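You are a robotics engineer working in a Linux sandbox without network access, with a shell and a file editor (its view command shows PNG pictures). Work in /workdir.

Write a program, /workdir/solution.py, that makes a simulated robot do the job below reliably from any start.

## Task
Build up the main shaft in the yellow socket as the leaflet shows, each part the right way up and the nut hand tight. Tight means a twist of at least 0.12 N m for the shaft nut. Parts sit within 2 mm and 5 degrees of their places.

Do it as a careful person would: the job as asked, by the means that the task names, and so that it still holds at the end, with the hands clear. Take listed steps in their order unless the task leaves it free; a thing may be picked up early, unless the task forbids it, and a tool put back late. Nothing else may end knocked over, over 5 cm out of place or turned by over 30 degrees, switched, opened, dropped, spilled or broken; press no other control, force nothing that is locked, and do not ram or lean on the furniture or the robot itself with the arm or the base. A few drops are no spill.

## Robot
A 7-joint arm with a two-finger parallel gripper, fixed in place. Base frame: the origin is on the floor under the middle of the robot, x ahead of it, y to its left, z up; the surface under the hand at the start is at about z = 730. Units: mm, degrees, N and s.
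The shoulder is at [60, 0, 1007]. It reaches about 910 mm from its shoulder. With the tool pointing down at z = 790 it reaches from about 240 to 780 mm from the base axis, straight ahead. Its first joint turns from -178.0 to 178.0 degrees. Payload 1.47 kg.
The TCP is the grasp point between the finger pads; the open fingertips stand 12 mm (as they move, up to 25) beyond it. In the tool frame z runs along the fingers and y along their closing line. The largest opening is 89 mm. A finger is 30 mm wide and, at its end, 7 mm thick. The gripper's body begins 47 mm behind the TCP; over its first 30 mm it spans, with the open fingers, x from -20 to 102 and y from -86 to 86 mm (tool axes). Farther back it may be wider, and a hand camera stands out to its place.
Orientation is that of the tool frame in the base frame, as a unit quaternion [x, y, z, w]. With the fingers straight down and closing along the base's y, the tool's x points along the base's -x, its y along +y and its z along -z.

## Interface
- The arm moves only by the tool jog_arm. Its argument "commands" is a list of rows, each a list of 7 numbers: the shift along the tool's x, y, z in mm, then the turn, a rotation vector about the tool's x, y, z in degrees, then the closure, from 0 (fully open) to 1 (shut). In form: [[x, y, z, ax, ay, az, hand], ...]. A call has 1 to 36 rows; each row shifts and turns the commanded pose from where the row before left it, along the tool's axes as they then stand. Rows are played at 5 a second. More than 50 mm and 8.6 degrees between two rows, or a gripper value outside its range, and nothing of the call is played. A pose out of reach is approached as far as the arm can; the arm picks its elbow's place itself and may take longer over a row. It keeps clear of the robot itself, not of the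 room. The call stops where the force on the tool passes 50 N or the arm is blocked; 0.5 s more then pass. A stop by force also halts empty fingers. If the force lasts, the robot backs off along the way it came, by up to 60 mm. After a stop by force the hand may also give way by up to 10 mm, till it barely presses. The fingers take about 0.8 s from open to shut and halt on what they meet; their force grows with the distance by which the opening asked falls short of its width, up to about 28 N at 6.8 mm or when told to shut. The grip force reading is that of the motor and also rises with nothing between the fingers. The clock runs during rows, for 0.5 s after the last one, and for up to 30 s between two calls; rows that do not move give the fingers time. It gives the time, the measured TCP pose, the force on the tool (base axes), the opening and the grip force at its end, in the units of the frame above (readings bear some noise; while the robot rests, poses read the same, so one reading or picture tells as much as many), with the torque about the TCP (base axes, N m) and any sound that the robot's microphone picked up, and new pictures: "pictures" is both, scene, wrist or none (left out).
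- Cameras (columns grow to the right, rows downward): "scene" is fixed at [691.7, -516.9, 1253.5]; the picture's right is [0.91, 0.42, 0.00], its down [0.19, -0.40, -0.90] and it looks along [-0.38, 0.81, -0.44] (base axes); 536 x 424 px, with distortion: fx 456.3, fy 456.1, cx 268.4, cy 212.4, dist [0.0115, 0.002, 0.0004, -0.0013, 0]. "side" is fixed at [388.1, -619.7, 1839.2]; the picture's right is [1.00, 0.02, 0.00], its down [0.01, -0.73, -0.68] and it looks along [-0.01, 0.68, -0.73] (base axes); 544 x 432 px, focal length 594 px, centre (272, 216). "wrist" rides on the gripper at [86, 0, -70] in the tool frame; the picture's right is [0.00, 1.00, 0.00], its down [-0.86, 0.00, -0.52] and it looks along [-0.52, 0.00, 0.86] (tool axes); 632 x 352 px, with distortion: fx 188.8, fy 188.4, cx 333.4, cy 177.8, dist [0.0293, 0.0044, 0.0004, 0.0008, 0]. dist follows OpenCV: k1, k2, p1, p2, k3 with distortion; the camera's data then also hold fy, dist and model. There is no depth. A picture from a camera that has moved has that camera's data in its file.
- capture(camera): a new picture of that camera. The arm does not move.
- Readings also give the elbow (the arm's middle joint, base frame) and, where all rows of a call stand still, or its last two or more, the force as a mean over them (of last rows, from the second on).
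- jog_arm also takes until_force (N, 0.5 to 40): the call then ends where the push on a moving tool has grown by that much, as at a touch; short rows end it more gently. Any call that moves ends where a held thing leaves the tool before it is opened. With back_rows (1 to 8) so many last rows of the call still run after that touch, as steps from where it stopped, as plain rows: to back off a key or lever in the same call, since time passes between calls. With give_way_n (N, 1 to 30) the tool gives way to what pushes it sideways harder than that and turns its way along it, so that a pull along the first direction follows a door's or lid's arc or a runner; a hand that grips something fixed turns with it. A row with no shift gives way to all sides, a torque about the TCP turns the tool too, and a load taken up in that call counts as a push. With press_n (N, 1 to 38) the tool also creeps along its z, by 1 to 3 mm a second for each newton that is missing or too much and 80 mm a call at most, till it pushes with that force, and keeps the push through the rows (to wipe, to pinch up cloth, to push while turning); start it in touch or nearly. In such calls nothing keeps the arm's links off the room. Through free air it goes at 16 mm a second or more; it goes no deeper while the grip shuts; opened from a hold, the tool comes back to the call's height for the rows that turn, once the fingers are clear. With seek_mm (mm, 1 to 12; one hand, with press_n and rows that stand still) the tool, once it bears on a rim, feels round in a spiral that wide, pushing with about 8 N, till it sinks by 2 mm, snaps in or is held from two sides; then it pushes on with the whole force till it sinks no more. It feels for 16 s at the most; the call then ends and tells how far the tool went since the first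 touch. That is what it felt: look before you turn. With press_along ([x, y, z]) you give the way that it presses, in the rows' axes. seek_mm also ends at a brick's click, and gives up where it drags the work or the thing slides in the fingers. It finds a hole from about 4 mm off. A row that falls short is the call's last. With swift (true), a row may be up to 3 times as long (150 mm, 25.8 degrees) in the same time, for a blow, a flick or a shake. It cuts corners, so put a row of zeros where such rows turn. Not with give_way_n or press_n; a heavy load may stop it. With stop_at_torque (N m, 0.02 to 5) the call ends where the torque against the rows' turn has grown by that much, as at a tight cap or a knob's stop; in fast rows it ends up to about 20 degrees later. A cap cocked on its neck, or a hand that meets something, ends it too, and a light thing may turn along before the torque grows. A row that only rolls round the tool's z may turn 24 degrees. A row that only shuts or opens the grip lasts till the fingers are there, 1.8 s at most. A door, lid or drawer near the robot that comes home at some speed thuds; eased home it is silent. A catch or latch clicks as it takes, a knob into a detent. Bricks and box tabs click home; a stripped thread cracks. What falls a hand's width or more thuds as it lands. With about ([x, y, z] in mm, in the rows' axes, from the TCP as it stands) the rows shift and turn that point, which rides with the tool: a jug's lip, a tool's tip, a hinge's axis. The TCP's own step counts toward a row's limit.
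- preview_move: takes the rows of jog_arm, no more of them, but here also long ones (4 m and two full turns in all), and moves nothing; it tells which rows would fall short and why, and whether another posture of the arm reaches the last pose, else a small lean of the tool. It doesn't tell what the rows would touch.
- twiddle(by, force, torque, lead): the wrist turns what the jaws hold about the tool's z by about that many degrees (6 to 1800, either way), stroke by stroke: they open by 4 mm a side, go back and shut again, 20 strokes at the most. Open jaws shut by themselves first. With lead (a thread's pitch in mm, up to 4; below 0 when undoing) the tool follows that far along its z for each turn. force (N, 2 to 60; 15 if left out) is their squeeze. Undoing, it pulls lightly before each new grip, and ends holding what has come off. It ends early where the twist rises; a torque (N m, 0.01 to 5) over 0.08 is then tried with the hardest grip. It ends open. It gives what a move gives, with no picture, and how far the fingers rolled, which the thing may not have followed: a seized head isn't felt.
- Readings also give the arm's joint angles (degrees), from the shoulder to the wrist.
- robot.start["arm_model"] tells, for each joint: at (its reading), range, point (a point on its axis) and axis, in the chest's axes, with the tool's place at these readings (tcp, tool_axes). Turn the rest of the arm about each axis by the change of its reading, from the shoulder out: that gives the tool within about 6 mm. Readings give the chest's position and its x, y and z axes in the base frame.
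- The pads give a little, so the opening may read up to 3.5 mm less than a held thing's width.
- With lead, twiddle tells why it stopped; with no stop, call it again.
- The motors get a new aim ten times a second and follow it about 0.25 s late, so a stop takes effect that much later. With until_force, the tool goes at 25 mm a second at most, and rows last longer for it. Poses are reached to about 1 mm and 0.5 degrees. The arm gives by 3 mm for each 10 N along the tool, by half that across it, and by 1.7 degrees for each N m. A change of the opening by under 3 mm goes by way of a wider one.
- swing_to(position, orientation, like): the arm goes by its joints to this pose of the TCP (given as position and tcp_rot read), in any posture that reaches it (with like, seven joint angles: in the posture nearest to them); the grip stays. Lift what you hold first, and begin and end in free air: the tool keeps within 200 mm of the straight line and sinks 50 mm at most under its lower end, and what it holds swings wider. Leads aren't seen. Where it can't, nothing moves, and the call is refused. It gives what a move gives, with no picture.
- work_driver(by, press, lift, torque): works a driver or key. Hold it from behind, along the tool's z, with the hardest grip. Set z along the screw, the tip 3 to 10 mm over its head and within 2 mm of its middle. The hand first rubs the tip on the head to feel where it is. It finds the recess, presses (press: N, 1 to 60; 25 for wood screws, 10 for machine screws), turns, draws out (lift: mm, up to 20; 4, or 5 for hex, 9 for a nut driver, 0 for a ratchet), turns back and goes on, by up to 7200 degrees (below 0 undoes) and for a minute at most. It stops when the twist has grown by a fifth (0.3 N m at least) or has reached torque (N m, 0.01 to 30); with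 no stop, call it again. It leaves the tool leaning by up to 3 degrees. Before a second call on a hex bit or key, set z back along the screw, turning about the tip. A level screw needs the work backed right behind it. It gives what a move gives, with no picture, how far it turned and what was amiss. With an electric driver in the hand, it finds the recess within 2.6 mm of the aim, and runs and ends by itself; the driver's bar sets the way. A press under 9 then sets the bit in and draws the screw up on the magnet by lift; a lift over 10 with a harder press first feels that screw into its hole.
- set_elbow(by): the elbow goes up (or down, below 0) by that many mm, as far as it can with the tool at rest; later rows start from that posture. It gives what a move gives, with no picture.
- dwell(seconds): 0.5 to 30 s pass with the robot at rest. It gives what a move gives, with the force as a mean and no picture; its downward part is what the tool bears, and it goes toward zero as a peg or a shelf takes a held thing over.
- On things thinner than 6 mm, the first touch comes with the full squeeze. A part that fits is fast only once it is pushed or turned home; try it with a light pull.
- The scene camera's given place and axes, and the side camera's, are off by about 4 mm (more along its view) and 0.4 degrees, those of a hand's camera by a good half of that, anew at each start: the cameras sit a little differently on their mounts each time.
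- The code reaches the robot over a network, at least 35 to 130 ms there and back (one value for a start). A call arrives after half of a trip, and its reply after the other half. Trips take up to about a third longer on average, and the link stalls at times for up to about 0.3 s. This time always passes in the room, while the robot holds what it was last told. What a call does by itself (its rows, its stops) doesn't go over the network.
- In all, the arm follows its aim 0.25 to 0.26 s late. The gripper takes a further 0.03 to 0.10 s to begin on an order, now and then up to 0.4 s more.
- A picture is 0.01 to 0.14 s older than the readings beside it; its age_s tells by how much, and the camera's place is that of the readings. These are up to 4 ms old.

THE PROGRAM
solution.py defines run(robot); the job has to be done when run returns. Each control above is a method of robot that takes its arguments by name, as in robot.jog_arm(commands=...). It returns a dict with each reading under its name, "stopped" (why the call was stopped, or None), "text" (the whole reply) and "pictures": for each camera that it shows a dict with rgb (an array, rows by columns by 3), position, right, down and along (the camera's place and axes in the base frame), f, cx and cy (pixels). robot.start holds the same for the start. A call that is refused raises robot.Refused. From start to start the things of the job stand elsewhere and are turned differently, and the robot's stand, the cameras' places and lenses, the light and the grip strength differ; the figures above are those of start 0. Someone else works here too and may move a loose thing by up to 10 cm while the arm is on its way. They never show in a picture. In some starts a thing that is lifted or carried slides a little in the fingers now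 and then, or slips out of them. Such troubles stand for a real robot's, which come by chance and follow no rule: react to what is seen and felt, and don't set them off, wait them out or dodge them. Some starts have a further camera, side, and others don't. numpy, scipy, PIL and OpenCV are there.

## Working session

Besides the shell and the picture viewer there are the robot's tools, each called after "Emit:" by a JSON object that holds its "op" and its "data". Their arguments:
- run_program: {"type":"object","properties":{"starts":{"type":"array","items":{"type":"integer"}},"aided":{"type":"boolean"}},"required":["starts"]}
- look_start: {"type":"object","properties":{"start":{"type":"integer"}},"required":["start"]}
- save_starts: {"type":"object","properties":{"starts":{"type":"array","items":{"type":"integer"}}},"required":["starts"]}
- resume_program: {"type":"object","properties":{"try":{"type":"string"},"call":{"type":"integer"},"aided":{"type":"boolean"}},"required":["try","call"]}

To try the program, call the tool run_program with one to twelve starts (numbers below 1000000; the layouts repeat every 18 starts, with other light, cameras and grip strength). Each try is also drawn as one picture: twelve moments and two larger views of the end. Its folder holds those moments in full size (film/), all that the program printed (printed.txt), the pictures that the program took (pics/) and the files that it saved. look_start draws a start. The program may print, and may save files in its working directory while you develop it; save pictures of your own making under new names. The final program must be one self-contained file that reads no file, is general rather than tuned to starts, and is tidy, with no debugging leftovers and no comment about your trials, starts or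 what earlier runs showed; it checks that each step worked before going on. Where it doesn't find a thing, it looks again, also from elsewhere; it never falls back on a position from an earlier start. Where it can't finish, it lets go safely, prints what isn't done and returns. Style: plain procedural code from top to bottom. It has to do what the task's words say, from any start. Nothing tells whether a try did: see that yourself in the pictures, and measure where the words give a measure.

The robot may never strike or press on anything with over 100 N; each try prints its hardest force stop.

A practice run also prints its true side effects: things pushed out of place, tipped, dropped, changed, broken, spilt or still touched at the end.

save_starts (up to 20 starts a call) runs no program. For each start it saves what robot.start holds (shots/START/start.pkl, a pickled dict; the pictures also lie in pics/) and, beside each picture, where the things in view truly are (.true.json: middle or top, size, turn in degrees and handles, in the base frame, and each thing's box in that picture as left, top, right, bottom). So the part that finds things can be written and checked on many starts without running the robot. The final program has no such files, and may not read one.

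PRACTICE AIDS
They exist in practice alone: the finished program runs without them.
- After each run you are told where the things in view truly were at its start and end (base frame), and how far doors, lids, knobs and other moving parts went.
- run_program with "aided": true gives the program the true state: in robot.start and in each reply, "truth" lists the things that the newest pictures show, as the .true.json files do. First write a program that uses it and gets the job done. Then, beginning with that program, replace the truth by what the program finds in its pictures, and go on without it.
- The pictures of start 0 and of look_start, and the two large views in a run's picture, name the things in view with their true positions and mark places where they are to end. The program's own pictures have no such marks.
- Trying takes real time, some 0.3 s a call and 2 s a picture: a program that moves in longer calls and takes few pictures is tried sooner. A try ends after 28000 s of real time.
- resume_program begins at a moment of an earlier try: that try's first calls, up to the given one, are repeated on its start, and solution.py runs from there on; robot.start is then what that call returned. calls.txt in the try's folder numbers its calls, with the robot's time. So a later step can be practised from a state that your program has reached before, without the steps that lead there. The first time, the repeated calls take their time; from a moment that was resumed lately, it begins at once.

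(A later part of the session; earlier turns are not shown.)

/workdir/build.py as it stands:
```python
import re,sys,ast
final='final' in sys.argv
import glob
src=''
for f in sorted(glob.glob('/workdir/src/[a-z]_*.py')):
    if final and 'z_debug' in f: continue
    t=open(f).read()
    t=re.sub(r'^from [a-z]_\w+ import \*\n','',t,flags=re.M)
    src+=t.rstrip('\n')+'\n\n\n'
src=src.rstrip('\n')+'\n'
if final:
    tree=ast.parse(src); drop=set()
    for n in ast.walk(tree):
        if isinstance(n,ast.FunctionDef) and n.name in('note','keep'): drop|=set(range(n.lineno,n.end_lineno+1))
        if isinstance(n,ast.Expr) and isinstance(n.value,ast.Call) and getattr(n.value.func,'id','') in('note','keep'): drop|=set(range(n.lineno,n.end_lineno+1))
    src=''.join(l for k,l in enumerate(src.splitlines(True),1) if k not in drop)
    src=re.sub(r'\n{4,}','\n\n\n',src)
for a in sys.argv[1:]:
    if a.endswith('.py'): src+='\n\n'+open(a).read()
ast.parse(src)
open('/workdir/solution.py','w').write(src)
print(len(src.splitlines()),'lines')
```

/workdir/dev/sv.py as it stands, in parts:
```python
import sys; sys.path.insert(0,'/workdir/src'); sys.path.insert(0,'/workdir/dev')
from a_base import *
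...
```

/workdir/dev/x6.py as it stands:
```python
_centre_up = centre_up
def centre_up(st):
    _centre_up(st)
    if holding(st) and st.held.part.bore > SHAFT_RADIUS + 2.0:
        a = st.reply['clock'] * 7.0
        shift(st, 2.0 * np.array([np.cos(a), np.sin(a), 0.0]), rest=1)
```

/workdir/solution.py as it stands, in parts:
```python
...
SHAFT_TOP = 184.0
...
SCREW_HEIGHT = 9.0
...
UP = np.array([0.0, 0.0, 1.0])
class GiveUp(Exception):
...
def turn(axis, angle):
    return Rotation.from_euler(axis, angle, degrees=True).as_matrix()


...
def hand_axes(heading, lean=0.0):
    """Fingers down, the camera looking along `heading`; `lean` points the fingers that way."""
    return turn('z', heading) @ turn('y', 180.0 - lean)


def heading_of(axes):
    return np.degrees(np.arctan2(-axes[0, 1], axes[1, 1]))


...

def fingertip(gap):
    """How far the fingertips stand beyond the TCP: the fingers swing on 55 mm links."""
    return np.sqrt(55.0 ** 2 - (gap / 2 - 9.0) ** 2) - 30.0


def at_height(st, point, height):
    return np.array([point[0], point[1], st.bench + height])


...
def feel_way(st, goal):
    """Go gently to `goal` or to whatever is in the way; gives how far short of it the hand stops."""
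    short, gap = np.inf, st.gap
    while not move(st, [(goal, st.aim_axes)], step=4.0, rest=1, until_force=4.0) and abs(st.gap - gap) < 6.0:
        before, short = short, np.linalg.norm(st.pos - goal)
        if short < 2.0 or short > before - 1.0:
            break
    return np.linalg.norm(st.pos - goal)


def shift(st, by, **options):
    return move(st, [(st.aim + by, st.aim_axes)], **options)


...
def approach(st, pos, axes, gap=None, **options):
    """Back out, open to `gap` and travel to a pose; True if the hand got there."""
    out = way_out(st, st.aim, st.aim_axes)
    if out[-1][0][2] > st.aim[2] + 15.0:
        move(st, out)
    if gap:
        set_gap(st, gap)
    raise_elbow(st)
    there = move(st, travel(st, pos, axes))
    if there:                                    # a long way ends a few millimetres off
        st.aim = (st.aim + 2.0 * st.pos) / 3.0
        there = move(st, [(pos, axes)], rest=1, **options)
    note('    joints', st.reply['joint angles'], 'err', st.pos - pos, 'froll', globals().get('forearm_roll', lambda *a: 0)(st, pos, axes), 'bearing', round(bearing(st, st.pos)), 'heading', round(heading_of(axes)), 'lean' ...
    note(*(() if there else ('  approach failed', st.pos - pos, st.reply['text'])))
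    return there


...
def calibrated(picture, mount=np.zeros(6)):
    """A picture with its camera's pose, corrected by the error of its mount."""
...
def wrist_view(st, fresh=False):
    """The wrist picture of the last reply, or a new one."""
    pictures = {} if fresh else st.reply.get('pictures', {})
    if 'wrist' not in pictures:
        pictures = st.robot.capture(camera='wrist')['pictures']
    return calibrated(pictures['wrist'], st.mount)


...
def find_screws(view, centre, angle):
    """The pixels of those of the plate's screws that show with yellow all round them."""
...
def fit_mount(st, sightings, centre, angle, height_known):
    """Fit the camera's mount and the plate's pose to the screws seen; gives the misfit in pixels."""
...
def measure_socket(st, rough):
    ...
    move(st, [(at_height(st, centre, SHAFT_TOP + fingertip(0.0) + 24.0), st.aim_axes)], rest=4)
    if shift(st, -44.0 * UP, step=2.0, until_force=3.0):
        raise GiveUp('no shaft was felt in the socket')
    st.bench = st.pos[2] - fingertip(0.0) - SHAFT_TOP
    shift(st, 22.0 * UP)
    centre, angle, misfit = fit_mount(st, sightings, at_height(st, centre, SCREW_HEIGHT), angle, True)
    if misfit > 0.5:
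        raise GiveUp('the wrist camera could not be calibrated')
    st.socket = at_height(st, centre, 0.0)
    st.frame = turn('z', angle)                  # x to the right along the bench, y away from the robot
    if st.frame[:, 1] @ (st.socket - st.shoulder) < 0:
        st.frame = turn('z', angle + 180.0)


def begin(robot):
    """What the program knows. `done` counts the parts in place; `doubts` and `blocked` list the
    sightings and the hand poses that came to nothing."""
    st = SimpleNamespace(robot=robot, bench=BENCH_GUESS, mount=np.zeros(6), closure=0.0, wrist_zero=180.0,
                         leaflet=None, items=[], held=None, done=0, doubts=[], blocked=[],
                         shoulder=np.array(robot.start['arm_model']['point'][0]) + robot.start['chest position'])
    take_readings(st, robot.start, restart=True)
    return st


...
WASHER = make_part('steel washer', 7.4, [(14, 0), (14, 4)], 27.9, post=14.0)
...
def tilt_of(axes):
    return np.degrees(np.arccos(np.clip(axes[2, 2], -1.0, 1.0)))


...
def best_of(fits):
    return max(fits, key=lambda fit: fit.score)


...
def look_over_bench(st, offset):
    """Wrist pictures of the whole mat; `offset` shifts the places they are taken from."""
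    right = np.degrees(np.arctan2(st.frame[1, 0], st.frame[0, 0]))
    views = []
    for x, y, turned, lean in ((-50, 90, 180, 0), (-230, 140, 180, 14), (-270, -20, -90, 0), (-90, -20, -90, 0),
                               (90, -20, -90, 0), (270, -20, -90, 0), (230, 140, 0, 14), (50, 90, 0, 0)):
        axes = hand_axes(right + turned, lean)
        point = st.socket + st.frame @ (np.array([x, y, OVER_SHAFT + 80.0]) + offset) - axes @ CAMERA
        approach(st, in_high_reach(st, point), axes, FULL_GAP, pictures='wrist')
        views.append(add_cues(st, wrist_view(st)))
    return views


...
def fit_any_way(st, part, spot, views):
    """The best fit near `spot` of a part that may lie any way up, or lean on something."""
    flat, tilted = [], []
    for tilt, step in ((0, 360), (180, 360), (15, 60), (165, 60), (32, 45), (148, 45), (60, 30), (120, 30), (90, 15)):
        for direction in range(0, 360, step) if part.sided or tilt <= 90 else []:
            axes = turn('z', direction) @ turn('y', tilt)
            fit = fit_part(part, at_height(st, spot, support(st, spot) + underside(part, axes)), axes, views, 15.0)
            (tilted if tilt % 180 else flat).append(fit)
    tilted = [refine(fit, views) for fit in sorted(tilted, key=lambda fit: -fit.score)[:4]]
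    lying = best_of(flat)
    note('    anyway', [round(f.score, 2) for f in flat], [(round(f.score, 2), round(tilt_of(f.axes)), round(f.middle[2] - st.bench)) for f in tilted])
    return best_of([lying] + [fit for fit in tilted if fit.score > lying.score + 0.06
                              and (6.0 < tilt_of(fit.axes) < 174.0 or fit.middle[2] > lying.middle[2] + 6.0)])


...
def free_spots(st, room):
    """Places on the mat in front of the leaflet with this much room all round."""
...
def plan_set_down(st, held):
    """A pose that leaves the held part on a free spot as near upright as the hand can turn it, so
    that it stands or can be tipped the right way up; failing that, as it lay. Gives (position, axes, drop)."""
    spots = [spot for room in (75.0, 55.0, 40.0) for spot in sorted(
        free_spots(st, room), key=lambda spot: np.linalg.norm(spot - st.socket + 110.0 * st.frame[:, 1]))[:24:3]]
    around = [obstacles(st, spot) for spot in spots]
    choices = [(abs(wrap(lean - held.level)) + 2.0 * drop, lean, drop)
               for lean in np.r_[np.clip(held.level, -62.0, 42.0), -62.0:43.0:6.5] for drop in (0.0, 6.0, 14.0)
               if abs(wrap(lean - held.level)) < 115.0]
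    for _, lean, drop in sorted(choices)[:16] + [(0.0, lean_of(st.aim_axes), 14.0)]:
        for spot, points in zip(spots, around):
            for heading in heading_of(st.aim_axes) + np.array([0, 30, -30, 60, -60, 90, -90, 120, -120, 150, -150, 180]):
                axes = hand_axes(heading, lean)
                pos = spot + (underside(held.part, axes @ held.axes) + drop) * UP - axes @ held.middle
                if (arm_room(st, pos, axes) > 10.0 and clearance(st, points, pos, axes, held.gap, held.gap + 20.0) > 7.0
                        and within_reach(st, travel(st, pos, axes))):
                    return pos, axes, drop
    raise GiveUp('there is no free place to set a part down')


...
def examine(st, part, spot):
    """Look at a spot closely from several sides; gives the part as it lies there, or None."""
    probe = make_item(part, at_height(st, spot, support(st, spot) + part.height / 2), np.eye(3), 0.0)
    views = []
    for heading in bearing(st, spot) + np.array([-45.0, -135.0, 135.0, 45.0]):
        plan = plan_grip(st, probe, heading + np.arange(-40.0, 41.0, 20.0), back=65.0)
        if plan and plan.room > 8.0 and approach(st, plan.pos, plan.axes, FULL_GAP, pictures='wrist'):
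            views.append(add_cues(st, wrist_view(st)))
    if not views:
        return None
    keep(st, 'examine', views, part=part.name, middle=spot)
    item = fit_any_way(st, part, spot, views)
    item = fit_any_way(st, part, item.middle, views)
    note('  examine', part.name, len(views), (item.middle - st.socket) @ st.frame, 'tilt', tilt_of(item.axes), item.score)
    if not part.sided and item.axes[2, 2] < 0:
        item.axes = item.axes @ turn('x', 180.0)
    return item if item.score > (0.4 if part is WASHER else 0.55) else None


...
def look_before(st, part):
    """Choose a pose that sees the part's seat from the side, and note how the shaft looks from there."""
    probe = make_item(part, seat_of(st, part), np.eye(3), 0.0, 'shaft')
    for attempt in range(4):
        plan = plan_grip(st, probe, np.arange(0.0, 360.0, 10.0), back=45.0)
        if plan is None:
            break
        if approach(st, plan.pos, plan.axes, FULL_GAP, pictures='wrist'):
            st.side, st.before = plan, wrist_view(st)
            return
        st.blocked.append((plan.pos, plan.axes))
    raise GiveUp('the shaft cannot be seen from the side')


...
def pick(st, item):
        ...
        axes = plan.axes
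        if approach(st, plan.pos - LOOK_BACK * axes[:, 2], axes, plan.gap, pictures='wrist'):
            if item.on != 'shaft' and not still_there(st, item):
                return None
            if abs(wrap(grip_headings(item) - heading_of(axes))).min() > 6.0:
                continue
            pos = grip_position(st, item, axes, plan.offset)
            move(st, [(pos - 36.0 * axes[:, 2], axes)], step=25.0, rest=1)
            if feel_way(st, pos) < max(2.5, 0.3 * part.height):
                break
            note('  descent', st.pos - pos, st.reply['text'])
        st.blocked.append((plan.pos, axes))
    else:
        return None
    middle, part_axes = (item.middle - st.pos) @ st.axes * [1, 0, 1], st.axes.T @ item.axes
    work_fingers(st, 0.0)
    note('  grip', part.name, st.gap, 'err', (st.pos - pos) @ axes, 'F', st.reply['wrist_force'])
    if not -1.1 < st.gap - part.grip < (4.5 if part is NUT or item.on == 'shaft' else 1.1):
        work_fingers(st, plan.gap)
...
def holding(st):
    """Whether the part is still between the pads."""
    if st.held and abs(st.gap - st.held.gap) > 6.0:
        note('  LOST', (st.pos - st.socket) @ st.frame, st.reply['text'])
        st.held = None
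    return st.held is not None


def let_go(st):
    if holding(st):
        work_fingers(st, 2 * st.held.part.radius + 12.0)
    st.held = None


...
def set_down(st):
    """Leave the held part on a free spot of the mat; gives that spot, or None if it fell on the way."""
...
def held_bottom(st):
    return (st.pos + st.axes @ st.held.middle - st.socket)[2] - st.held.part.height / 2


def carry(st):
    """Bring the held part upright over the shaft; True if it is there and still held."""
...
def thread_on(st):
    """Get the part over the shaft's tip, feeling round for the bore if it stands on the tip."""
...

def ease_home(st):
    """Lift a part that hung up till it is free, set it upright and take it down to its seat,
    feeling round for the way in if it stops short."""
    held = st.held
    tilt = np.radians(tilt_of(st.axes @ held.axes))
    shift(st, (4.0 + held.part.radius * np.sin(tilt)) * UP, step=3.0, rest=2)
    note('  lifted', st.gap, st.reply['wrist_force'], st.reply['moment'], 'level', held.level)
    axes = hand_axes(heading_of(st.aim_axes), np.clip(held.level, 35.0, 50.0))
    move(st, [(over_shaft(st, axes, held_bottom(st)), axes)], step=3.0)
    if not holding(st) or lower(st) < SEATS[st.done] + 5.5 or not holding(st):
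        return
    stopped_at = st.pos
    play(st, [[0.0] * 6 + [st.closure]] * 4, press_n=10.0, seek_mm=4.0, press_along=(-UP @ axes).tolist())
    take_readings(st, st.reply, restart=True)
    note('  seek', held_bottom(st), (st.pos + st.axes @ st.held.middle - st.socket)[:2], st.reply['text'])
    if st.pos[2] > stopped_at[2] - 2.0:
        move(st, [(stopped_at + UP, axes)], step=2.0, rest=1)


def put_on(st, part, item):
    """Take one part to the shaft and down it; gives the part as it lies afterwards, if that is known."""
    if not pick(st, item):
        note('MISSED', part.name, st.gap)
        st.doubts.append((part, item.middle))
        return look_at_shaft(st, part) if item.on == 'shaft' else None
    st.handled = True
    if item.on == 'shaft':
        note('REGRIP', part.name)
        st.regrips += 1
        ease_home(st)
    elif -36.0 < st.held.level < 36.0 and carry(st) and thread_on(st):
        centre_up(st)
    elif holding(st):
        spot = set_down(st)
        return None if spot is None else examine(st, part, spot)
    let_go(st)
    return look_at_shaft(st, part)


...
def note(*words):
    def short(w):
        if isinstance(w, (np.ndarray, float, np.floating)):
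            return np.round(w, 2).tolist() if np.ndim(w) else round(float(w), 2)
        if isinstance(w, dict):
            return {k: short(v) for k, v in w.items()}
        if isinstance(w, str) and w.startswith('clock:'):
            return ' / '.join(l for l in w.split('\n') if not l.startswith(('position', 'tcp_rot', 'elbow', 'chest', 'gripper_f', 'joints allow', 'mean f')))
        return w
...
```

View /workdir/pics/a.png

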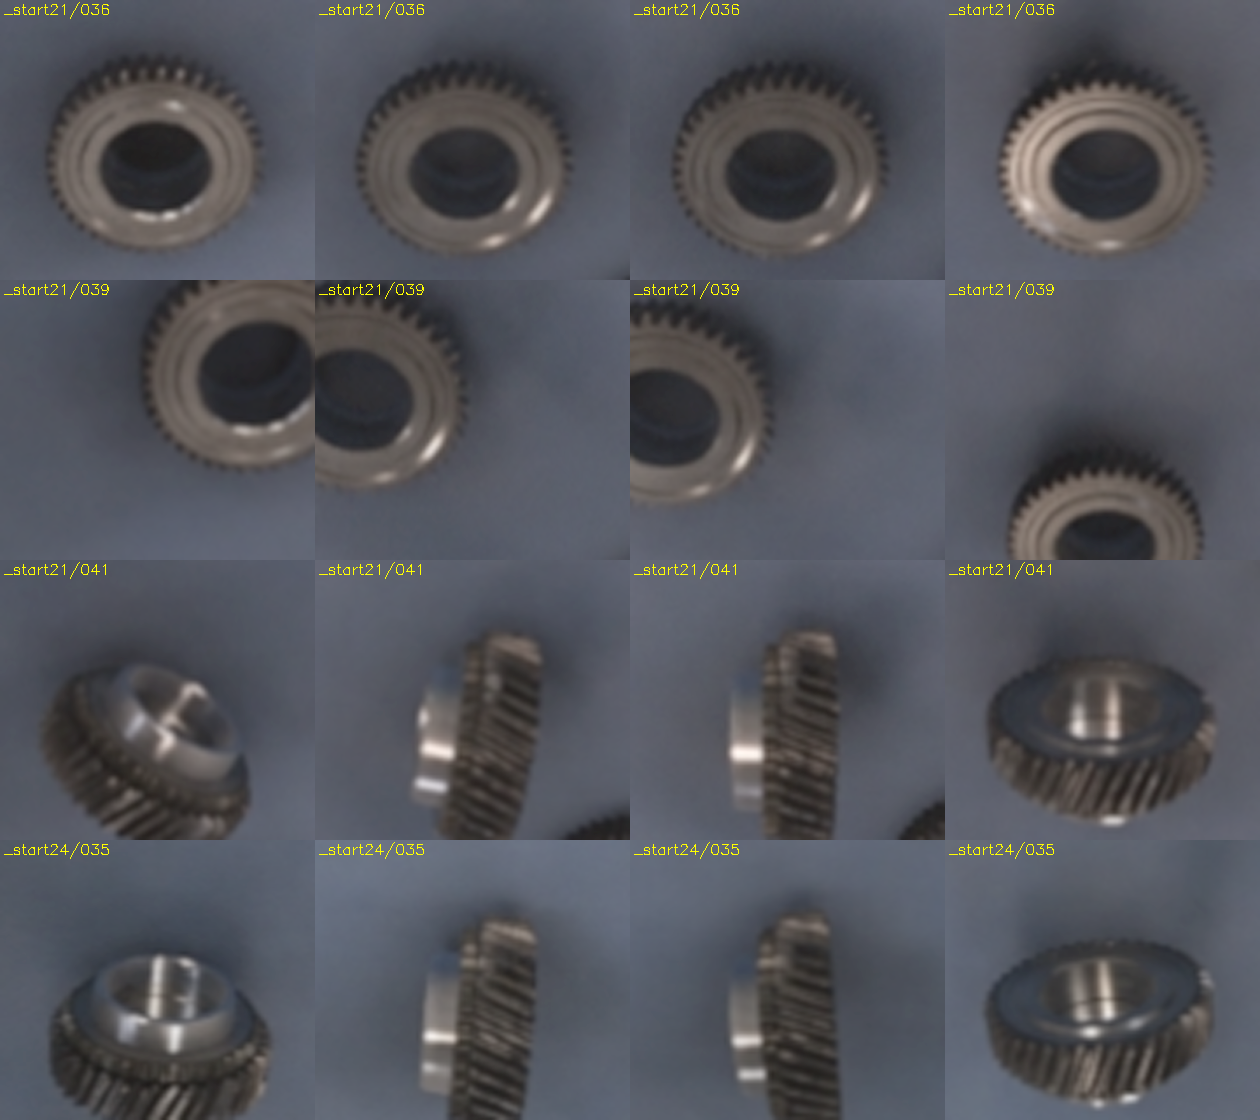

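```bash
cd /workdir; rm -rf src_v3; cp -r src src_v3; python3 - <<'E'
import sys; sys.path.insert(0,'/workdir/dev'); from ed import *
# calibration
sub('a','''    st.socket = at_height(st, centre, 0.0)
    st.frame = turn('z', angle)  ''','''    st.plate_pictures = [picture for picture, _ in sightings]
    st.socket = at_height(st, centre, 0.0)
    st.frame = turn('z', angle)  ''')
sub('a','''def begin(robot):''','''def sharpen_mount(st, picture):
    """Add a close picture of the plate to the others, and fit the mount and the socket anew."""
    st.plate_pictures.append(picture)
    centre, angle = st.socket + SCREW_HEIGHT * UP, bench_direction(st)
    sightings = [(p, find_screws(calibrated(p, st.mount), centre, angle)) for p in st.plate_pictures]
    st.socket = at_height(st, fit_mount(st, sightings, centre, angle, True)[0], 0.0)
    note('mount', st.mount, st.socket, [len(s) for _, s in sightings])


def begin(robot):''')
sub('a','''def fingertip(gap):''','''def bench_direction(st):
    return np.degrees(np.arctan2(st.frame[1, 0], st.frame[0, 0]))


def fingertip(gap):''')
sub('c','''    right = np.degrees(np.arctan2(st.frame[1, 0], st.frame[0, 0]))
''','')
sub('c','hand_axes(right + turned, lean)','hand_axes(bench_direction(st) + turned, lean)')
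sub('e','''            st.side, st.before = plan, wrist_view(st)
''','''            if st.done < 3:
                sharpen_mount(st, wrist_view(st).raw)
            st.side, st.before = plan, wrist_view(st)
''')
# tilted fits
cut('c','''    return best_of([lying] + [fit for fit in tilted''',None,'''    fits = [lying]
    for fit in tilted:                           # a slight tilt counts only if something props the part up
        slant, rise = 90.0 - abs(tilt_of(fit.axes) - 90.0), fit.middle[2] - lying.middle[2]
        if fit.score > lying.score + 0.06 and (slant > 12.0 or rise > (1.0 if slant > 6.0 else 6.0)):
            fits.append(fit)
    return best_of(fits)
''')
sub('e','''    return item if item.score > (0.4 if part is WASHER else 0.55) else None''',
'''    faint = part is WASHER or abs(tilt_of(item.axes) - 90.0) < 15.0
    return item if item.score > (0.42 if faint else 0.55) else None''')
# corrective move
sub('a','''    if there:                                    # a long way ends a few millimetres off
        st.aim = (st.aim + 2.0 * st.pos) / 3.0
''','''    if there:
        trust_readings(st)
''')
sub('a','''def shift(st, by''','''def trust_readings(st):
    """A long way ends a few millimetres off; let the next move make up for that."""
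    st.aim = (st.aim + 2.0 * st.pos) / 3.0


def shift(st, by''')
sub('e','''            if feel_way(st, pos) < max(2.5, 0.3 * part.height):
                break
''','''            trust_readings(st)
            feel_way(st, pos)
            if (pos - st.pos) @ axes[:, 2] < max(2.5, 0.3 * part.height):
                break
''')
sub('a','''    """Go gently to `goal` or to whatever is in the way; gives how far short of it the hand stops."""''','''    """Go gently to `goal`, or up to whatever is in the way."""''')
sub('a','''            break
    return np.linalg.norm(st.pos - goal)
''','''            break
''')
# set-down distance
sub('d','''    spots = [spot for room in (75.0, 55.0, 40.0) for spot in sorted(
        free_spots(st, room), key=lambda spot: np.linalg.norm(spot - st.socket + 110.0 * st.frame[:, 1]))[:24:3]]
''','''    def awkward(spot):
        cramped = max(360.0 - np.linalg.norm((spot - st.shoulder)[:2]), 0.0)
        return np.linalg.norm(spot - st.socket + 110.0 * st.frame[:, 1]) + 4.0 * cramped

    spots = [spot for room in (75.0, 55.0, 40.0) for spot in sorted(free_spots(st, room), key=awkward)[:24:3]]
''')
# wedged part
cut('e','def ease_home(st):','    axes = hand_axes(heading_of(st.aim_axes), np.clip','''def lift_free(st):
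    """Lift a part that hung up till it is free. If it sits askew in the pads, or keeps hanging up,
    take it right off the shaft and give False."""
    held = st.held
    shift(st, (4.0 + held.part.radius * np.sin(np.radians(tilt_of(st.axes @ held.axes)))) * UP, step=3.0, rest=2)
    note('  lifted', st.gap, st.reply['wrist_force'], st.reply['moment'], 'level', held.level)
    if not holding(st) or (st.gap < held.part.grip + 1.5 and st.regrips % 3):
        return True
    note('TAKE OFF', held.part.name)
    return not shift(st, (SHAFT_TOP + 30.0 - held_bottom(st)) * UP, step=5.0, until_force=20.0)


def ease_home(st):
    """Set the lifted part upright and take it down to its seat, feeling round for the way in if it stops short."""
    held = st.held
''')
cut('e','''    st.handled = True
    if item.on''','''    let_go(st)
    return look_at_shaft''','''    st.handled = True
    if item.on == 'shaft':
        note('REGRIP', part.name)
        st.regrips += 1
        threaded, finish = lift_free(st), ease_home
    else:
        threaded, finish = abs(st.held.level) < 36.0 and carry(st) and thread_on(st), centre_up
    if holding(st) and not threaded:
        spot = set_down(st)
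        return None if spot is None else examine(st, part, spot)
    if holding(st):
        finish(st)
''')
sub('z',"'REGRIP', ","'REGRIP', 'TAKE OFF', ")
E
python3 build.py dev/x6.py; sed -n '/^def lift_free/,/^def twiddle/p' solution.py; grep -n "feel_way" solution.py
```

```text
1376 lines
def lift_free(st):
    """Lift a part that hung up till it is free. If it sits askew in the pads, or keeps hanging up,
    take it right off the shaft and give False."""
    held = st.held
    shift(st, (4.0 + held.part.radius * np.sin(np.radians(tilt_of(st.axes @ held.axes)))) * UP, step=3.0, rest=2)
    note('  lifted', st.gap, st.reply['wrist_force'], st.reply['moment'], 'level', held.level)
    if not holding(st) or (st.gap < held.part.grip + 1.5 and st.regrips % 3):
        return True
    note('TAKE OFF', held.part.name)
    return not shift(st, (SHAFT_TOP + 30.0 - held_bottom(st)) * UP, step=5.0, until_force=20.0)


def ease_home(st):
    """Set the lifted part upright and take it down to its seat, feeling round for the way in if it stops short."""
    held = st.held
    axes = hand_axes(heading_of(st.aim_axes), np.clip(held.level, 35.0, 50.0))
    move(st, [(over_shaft(st, axes, held_bottom(st)), axes)], step=3.0)
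    if not holding(st) or lower(st) < SEATS[st.done] + 5.5 or not holding(st):
        return
    stopped_at = st.pos
    play(st, [[0.0] * 6 + [st.closure]] * 4, press_n=10.0, seek_mm=4.0, press_along=(-UP @ axes).tolist())
    take_readings(st, st.reply, restart=True)
    note('  seek', held_bottom(st), (st.pos + st.axes @ st.held.middle - st.socket)[:2], st.reply['text'])
    if st.pos[2] > stopped_at[2] - 2.0:
        move(st, [(stopped_at + UP, axes)], step=2.0, rest=1)


def put_on(st, part, item):
    """Take one part to the shaft and down it; gives the part as it lies afterwards, if that is known."""
    if not pick(st, item):
        note('MISSED', part.name, st.gap)
        st.doubts.append((part, item.middle))
        return look_at_shaft(st, part) if item.on == 'shaft' else None
    st.handled = True
    if item.on == 'shaft':
        note('REGRIP', part.name)
        st.regrips += 1
        threaded, finish = lift_free(st), ease_home
    else:
        threaded, finish = abs(st.held.level) < 36.0 and carry(st) and thread_on(st), centre_up
    if holding(st) and not threaded:
        spot = set_down(st)
        return None if spot is None else examine(st, part, spot)
    if holding(st):
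        finish(st)
    let_go(st)
    return look_at_shaft(st, part)


def twiddle(st, by):
146:def feel_way(st, goal):
1096:            feel_way(st, pos)
1146:            feel_way(st, pos - (0.0 if drop else 5.0) * UP)
1193:    feel_way(st, goal)
1289:    feel_way(st, point)
1320:        feel_way(st, at_height(st, st.aim, 0.0))
```

Emit:
{"op": "run_program", "data": {"starts": [35,27,29,30,31,24]}}

```text
start 35: the program ran to its end; ended at 1328 s after 614 calls; force stops 0; side effects: none; picture: runs/029_start35/film.png
truly, at the start (base frame, mm): 
truly, at the end (base frame, mm): bronze thrust washer middle [466.0, 395.0, 782.0], turned -56.0 degrees; needle bearing middle [465.0, 394.0, 796.0], turned -117.0 degrees; large dog gear middle [465.0, 395.0, 795.0], turned 158.0 degrees; brass synchro ring middle [465.0, 394.0, 803.0], turned -56.0 degrees; synchro hub middle [465.0, 395.0, 814.0], turned 93.0 degrees; shift sleeve middle [465.0, 394.0, 814.0], turned -69.0 degrees; brass synchro ring middle [465.0, 395.0, 825.0], turned -49.0 degrees; needle bearing middle [465.0, 394.0, 833.0], turned -64.0 degrees; small dog gear middle [465.0, 394.0, 833.0], turned -44.0 degrees; black distance collar middle [465.0, 394.0, 849.0], turned -57.0 degrees; large plain gear middle [465.0, 394.0, 860.0], turned -162.0 degrees; small plain gear middle [466.0, 394.0, 872.0], turned 95.0 degrees; small taper bearing middle [466.0, 395.0, 886.0], turned 140.0 degrees; steel washer middle [465.0, 394.0, 895.0], turned -49.0 degrees; shaft nut middle [465.0, 394.0, 905.0], turned 136.0 degrees; main shaft middle [465.0, 394.0, 826.0], turned -47.0 degrees
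MISSED ring, teeth down 88.6
REGRIP sleeve
TAKE OFF sleeve
REGRIP small dog gear
  carry [564.4, 304.8, 916.2] 0.0 clock: 847.6 / wrist_force: [1.4, 0.3, 5.0] / moment: [-0.16, -0.07, 0.01] /
  LOST [134.3, 7.09, 186.46] clock: 847.6 / wrist_force: [1.4, 0.3, 5.0] / moment: [-0.16, -0.07, 0.01] / fing
The main shaft is built up and its nut is hand tight.
END 1328.2

start 27: the program ran to its end; ended at 1328 s after 619 calls; force stops 0; side effects: none; picture: runs/029_start27/film.png
truly, at the start (base frame, mm): 
truly, at the end (base frame, mm): needle bearing middle [501.0, 359.0, 796.0], turned -132.0 degrees; large dog gear middle [501.0, 359.0, 795.0], turned -170.0 degrees; brass synchro ring middle [501.0, 359.0, 803.0], turned -55.0 degrees; synchro hub middle [500.0, 359.0, 814.0], turned -169.0 degrees; shift sleeve middle [500.0, 359.0, 814.0], turned -149.0 degrees; brass synchro ring middle [500.0, 360.0, 825.0], turned -48.0 degrees; needle bearing middle [501.0, 359.0, 833.0], turned -101.0 degrees; small dog gear middle [500.0, 360.0, 833.0], turned -34.0 degrees; black distance collar middle [501.0, 359.0, 849.0], turned -10.0 degrees; large plain gear middle [501.0, 359.0, 860.0], turned -64.0 degrees; small plain gear middle [501.0, 359.0, 872.0], turned 124.0 degrees; small taper bearing middle [501.0, 359.0, 886.0], turned -8.0 degrees; steel washer middle [501.0, 359.0, 895.0], turned -48.0 degrees; shaft nut middle [501.0, 359.0, 905.0], turned 50.0 degrees; main shaft middle [501.0, 359.0, 826.0], turned -47.0 degrees; leaflet middle [662.0, 534.0, 863.0], turned -43.0 degrees
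REGRIP ring, teeth down
REGRIP small dog gear
REGRIP small dog gear
  LOST [112.91, -28.71, 69.26] clock: 839.0 / wrist_force: [-1.1, 1.8, -0.7] / moment: [-0.18, -0.11, 0.02] / 
  LOST [101.36, -1.58, 69.46] clock: 1036.0 / wrist_force: [0.5, 0.3, 0.8] / moment: [-0.02, 0.01, 0.0] / fing
The main shaft is built up and its nut is hand tight.
END 1328.3

start 29: the program ran to its end; ended at 1483 s after 689 calls; force stops 0; side effects: none; picture: runs/029_start29/film.png
truly, at the start (base frame, mm): 
truly, at the end (base frame, mm): bronze thrust washer middle [501.0, 288.0, 782.0], turned -48.0 degrees; needle bearing middle [501.0, 288.0, 833.0], turned 145.0 degrees; large dog gear middle [501.0, 288.0, 795.0], turned 100.0 degrees; brass synchro ring middle [501.0, 288.0, 803.0], turned -48.0 degrees; synchro hub middle [500.0, 288.0, 814.0], turned 60.0 degrees; shift sleeve middle [500.0, 288.0, 814.0], turned 53.0 degrees; brass synchro ring middle [500.0, 288.0, 825.0], turned -50.0 degrees; needle bearing middle [501.0, 288.0, 796.0], turned -43.0 degrees; small dog gear middle [501.0, 288.0, 833.0], turned -57.0 degrees; black distance collar middle [501.0, 288.0, 849.0], turned 177.0 degrees; large plain gear middle [501.0, 288.0, 860.0], turned -126.0 degrees; small plain gear middle [501.0, 288.0, 872.0], turned -112.0 degrees; small taper bearing middle [501.0, 288.0, 886.0], turned -122.0 degrees; steel washer middle [501.0, 288.0, 895.0], turned -48.0 degrees; shaft nut middle [501.0, 288.0, 905.0], turned -52.0 degrees; main shaft middle [501.0, 288.0, 826.0], turned -47.0 degrees
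REGRIP ring, teeth down
REGRIP ring, teeth down
  approach failed [-1.4, -8.58, -4.64] clock: 384.3 / wrist_force: [-0.2, 0.0, -0.1] / moment: [-0.01, 0.02, 0
  carry [470.0, 315.6, 960.1] 0.0 clock: 422.5 / wrist_force: [2.6, -3.2, 0.1] / moment: [0.32, 0.23, -0.04] /
  LOST [-40.17, -2.04, 230.16] clock: 422.5 / wrist_force: [2.6, -3.2, 0.1] / moment: [0.32, 0.23, -0.04] / fi
  approach failed [-5.0, 6.92, -0.34] clock: 427.2 / wrist_force: [-0.3, 0.6, 0.8] / moment: [-0.02, 0.02, -0.
MISSED needle bearing 37.6
REGRIP small dog gear
REGRIP small dog gear
REGRIP small dog gear
TAKE OFF small dog gear
  LOST [0.48, -0.47, 198.86] clock: 1222.6 / wrist_force: [0.2, -0.3, -0.4] / moment: [-0.05, 0.04, 0.0] / fin
The main shaft is built up and its nut is hand tight.
END 1483.0

start 30: the program ran to its end; ended at 1011 s after 576 calls; force stops 0; side effects: none; picture: runs/029_start30/film.png
truly, at the start (base frame, mm): 
truly, at the end (base frame, mm): bronze thrust washer middle [458.0, -100.0, 782.0], turned -88.0 degrees; needle bearing middle [458.0, -100.0, 833.0], turned -152.0 degrees; large dog gear middle [458.0, -100.0, 795.0], turned -161.0 degrees; brass synchro ring middle [458.0, -99.0, 803.0], turned -90.0 degrees; synchro hub middle [458.0, -100.0, 814.0], turned -124.0 degrees; shift sleeve middle [458.0, -100.0, 814.0], turned -130.0 degrees; brass synchro ring middle [458.0, -100.0, 825.0], turned -90.0 degrees; needle bearing middle [458.0, -100.0, 796.0], turned -4.0 degrees; small dog gear middle [458.0, -100.0, 833.0], turned -100.0 degrees; black distance collar middle [458.0, -100.0, 849.0], turned 56.0 degrees; large plain gear middle [458.0, -100.0, 860.0], turned 53.0 degrees; small plain gear middle [458.0,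 -100.0, 872.0], turned -102.0 degrees; small taper bearing middle [458.0, -100.0, 886.0], turned 131.0 degrees; steel washer middle [458.0, -100.0, 895.0], turned -93.0 degrees; shaft nut middle [458.0, -100.0, 905.0], turned -32.0 degrees; main shaft middle [458.0, -100.0, 826.0], turned -92.0 degrees
MISSED hub 53.4
REGRIP large gear
The main shaft is built up and its nut is hand tight.
END 1010.6

start 31: the program ran to its end; ended at 1090 s after 559 calls; force stops 0; side effects: none; picture: runs/029_start31/film.png
truly, at the start (base frame, mm): 
truly, at the end (base frame, mm): bronze thrust washer middle [359.0, 359.0, 782.0], turned -46.0 degrees; needle bearing middle [359.0, 359.0, 833.0], turned 54.0 degrees; large dog gear middle [359.0, 359.0, 795.0], turned 9.0 degrees; brass synchro ring middle [359.0, 359.0, 803.0], turned -51.0 degrees; synchro hub middle [359.0, 359.0, 814.0], turned -166.0 degrees; shift sleeve middle [359.0, 359.0, 814.0], turned -132.0 degrees; brass synchro ring middle [359.0, 359.0, 825.0], turned -48.0 degrees; needle bearing middle [359.0, 359.0, 796.0], turned -136.0 degrees; small dog gear middle [359.0, 359.0, 833.0], turned -33.0 degrees; black distance collar middle [359.0, 359.0, 849.0], turned -31.0 degrees; large plain gear middle [359.0, 359.0, 860.0], turned 59.0 degrees; small plain gear middle [359.0, 359.0, 872.0], turned 96.0 degrees; small taper bearing middle [359.0, 359.0, 886.0], turned -172.0 degrees; steel washer middle [359.0, 359.0, 895.0], turned -48.0 degrees; shaft nut middle [359.0, 359.0, 905.0], turned -122.0 degrees; main shaft middle [359.0, 359.0, 826.0], turned -47.0 degrees
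REGRIP ring, teeth down
  LOST [-102.24, -2.15, 67.26] clock: 318.9 / wrist_force: [-0.6, 0.8, 0.7] / moment: [0.01, -0.04, 0.03] / fi
The main shaft is built up and its nut is hand tight.
END 1090.0

start 24: the program ran to its end; ended at 1216 s after 671 calls; force stops 0; side effects: none; picture: runs/029_start24/film.png
truly, at the start (base frame, mm): 
truly, at the end (base frame, mm): bronze thrust washer middle [458.0, -50.0, 782.0], turned -90.0 degrees; needle bearing middle [458.0, -50.0, 796.0], turned -160.0 degrees; large dog gear middle [458.0, -50.0, 795.0], turned -167.0 degrees; brass synchro ring middle [458.0, -50.0, 803.0], turned -92.0 degrees; synchro hub middle [458.0, -50.0, 814.0], turned 49.0 degrees; shift sleeve middle [458.0, -50.0, 814.0], turned 161.0 degrees; brass synchro ring middle [458.0, -50.0, 825.0], turned -90.0 degrees; needle bearing middle [458.0, -50.0, 833.0], turned 109.0 degrees; small dog gear middle [458.0, -50.0, 833.0], turned -124.0 degrees; black distance collar middle [458.0, -50.0, 849.0], turned 79.0 degrees; large plain gear middle [458.0, -50.0, 860.0], turned -166.0 degrees; small plain gear middle [458.0, -50.0, 872.0], turned 84.0 degrees; small taper bearing middle [458.0, -50.0, 886.0], turned -6.0 degrees; steel washer middle [458.0, -50.0, 895.0], turned -84.0 degrees; shaft nut middle [458.0, -50.0, 905.0], turned 50.0 degrees; main shaft middle [458.0, -50.0, 826.0], turned -92.0 degrees
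  approach failed [3.66, 6.65, 3.63] clock: 171.6 / wrist_force: [-1.0, -0.2, -0.4] / moment: [0.0, 0.0, 0.0] 
REGRIP ring, teeth down
REGRIP sleeve
TAKE OFF sleeve
REGRIP sleeve
TAKE OFF sleeve
The main shaft is built up and its nut is hand tight.
END 1216.2
```

```bash
cd /workdir; grep -n -A22 "PART 2 " runs/029_start27/log.txt | sed 's/np.float64//g' | cut -c1-220 | grep -v preview; echo; grep -n -B4 -A3 "approach failed" runs/029_start2[49]/log.txt | sed 's/np.float64//g' | cut -c18-330 | grep -v preview
```

```text
11:PART 2 bronze washer clock 59.2
18-  plan (11, 21, -50, 42, 0, 88.8)
19-    joints [52.0, 36.9, 6.7, 92.3, -45.9, 73.6, -49.6] err [-0.66, -1.1, -0.14] froll 39.61 bearing 43 heading -50 lean 42 zero -176
20-mount [0.68, 2.57, 0.57, 0.05, 0.09, -0.14] [499.93, 359.0, 730.04] [3, 3, 3, 4, 3, 3, 3, 2]
21-  plan (9, 9, -100, 0, 0, (49.0))
22-    joints [45.6, 41.2, 7.7, 78.2, -5.7, 61.2, -25.6] err [0.78, 0.17, -0.86] froll 0.0 bearing 51 heading -100 lean 0 zero -177
23-  look bronze washer [1.35, -0.35] 1.22 at [-124.1, 75.61, 16.0]
24-  grip bronze washer 37.7 err [-0.8, -1.15, 1.16] F [2.7, -0.7, 0.5]
25-  lower bronze washer bottom 123.2 goal 123.84 e [-0.23, -0.02] 37.7
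26-    joints [29.1, 23.8, 11.6, 100.4, -5.7, 56.4, -87.0] err [0.57, -0.6, -0.04] froll 0.0 bearing 39 heading -50 lean 0 zero -176
27-    joints [53.2, 36.9, 5.2, 92.1, -45.0, 73.0, -50.0] err [0.14, 0.2, -0.04] froll 39.61 bearing 43 heading -50 lean 42 zero -177
28-  seat bronze washer home [0.2, 0.2, 1.0] 0.82 best [0.2, 0.2, 1.0] 0.82 tilt 0.0 change 0.92
29-PART 3 needle bearing clock 106.5

log.txt-47-  grip needle bearing 26.7 err [-1.37, 2.13, -0.43] F [0.5, 0.5, -0.2]
log.txt-48-  lower needle bearing bottom 113.5 goal 114.94 e [-0.06, -1.01] 26.7
log.txt-49-    joints [6.2, -6.2, -13.1, 138.5, -2.2, 47.7, -55.1] err [0.18, 0.63, 0.36] froll 0.0 bearing -7 heading -130 lean 0 zero -178
log.txt-50-    joints [19.3, 26.0, -8.9, 106.0, -21.8, 83.0, -30.5] err [3.66, 6.65, 3.63] froll 23.39 bearing -2 heading -130 lean 42 zero -177
log.txt:51:  approach failed [3.66, 6.65, 3.63] clock: 171.6 / wrist_force: [-1.0, -0.2, -0.4] / moment: [0.0, 0.0, 0.0] / finger_gap: 88.7 / joint angles: [19.3, 26.0, -8.9, 106.0, -21.8, 83.0, -30.5]
log.txt-52-  seat needle bearing home [-0.8, -1.3, -1.0] 0.59 best [-2.05, -3.05, -4.5] 0.67 tilt 2.0 change 0.67
log.txt-53-PART 4 large dog gear clock 171.6

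log.txt-104-  lifted 48.8 [0.1, -0.3, 0.0] [-0.01, 0.01, 0.01] level 35.68
log.txt-105-  lower ring, teeth down bottom 75.33 goal 66.5 e [0.69, -0.04] 48.8
log.txt-106-  seek 74.26 [1.92, -2.82] clock: 377.2 / wrist_force: [0.0, 10.6, 6.7] / moment: [0.26, 0.06, -0.05] / finger_gap: 48.8 / joint angles: [23.6, 30.0, -4.7, 104.1, 40.8, 65.8, 46.6] / the tool went since the first touch: [1.2, -3.0, -1.0]
log.txt-107-    joints [39.0, 15.6, -6.7, 112.7, 1.6, 52.3, 81.8] err [-1.4, -8.58, -4.64] froll 0.0 bearing 33 heading 130 lean 0 zero 179
log.txt:108:  approach failed [-1.4, -8.58, -4.64] clock: 384.3 / wrist_force: [-0.2, 0.0, -0.1] / moment: [-0.01, 0.02, 0.0] / finger_gap: 88.9 / joint angles: [39.0, 15.6, -6.7, 112.7, 1.6, 52.3, 81.8]
log.txt-109-    joints [18.7, 32.5, -5.2, 95.5, 40.8, 77.9, 45.4] err [0.79, 1.22, 0.6] froll 36.16 bearing 30 heading 130 lean 42 zero 179
log.txt-110-  seat ring, teeth down home [-0.3, 1.3, 0.0] 0.63 best [0.0, -0.75, 0.0] 0.72 tilt 5.0 change 0.54
log.txt-111-PART 6 hub clock 389.8

log.txt-123-  grip hub 44.1 err [0.15, 0.87, -0.7] F [0.5, 0.6, -0.5]
log.txt-124-  carry [470.0, 315.6, 960.1] 0.0 clock: 422.5 / wrist_force: [2.6, -3.2, 0.1] / moment: [0.32, 0.23, -0.04] / finger_gap: 0.0 / joint angles: [29.2, 9.6, 9.2, 106.5, -2.0, 64.1, -40.3] / heard: thud / stopped in row 8: the held thing left the tool; the commanded pose is now the measured one
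log.txt-125-  LOST [-40.17, -2.04, 230.16] clock: 422.5 / wrist_force: [2.6, -3.2, 0.1] / moment: [0.32, 0.23, -0.04] / finger_gap: 0.0 / joint angles: [29.2, 9.6, 9.2, 106.5, -2.0, 64.1, -40.3] / heard: thud / stopped in row 8: the held thing left the tool; the commanded pose is now the measured one
log.txt-126-    joints [34.3, 14.7, -0.2, 110.6, 0.4, 54.6, 83.1] err [-5.0, 6.92, -0.34] froll 0.0 bearing 34 heading 130 lean 0 zero 180
log.txt:127:  approach failed [-5.0, 6.92, -0.34] clock: 427.2 / wrist_force: [-0.3, 0.6, 0.8] / moment: [-0.02, 0.02, -0.02] / finger_gap: 89.0 / joint angles: [34.3, 14.7, -0.2, 110.6, 0.4, 54.6, 83.1]
log.txt-128-    joints [12.9, 31.3, 1.8, 95.5, 37.1, 77.4, 48.2] err [-0.06, -0.77, -0.35] froll 36.04 bearing 29 heading 130 lean 42 zero 180
log.txt-129-  seat hub home [-0.15, 0.0, -1.0] 0.33 best [2.85, -4.5, -0.5] 0.42 tilt 8.0 change 0.02
log.txt-130-    joints [46.3, 27.0, 1.9, 80.5, -0.9, 72.7, 93.7] err [-0.67, -0.74, 0.06] froll 0.0 bearing 48 heading 135 lean 0 zero -179
```

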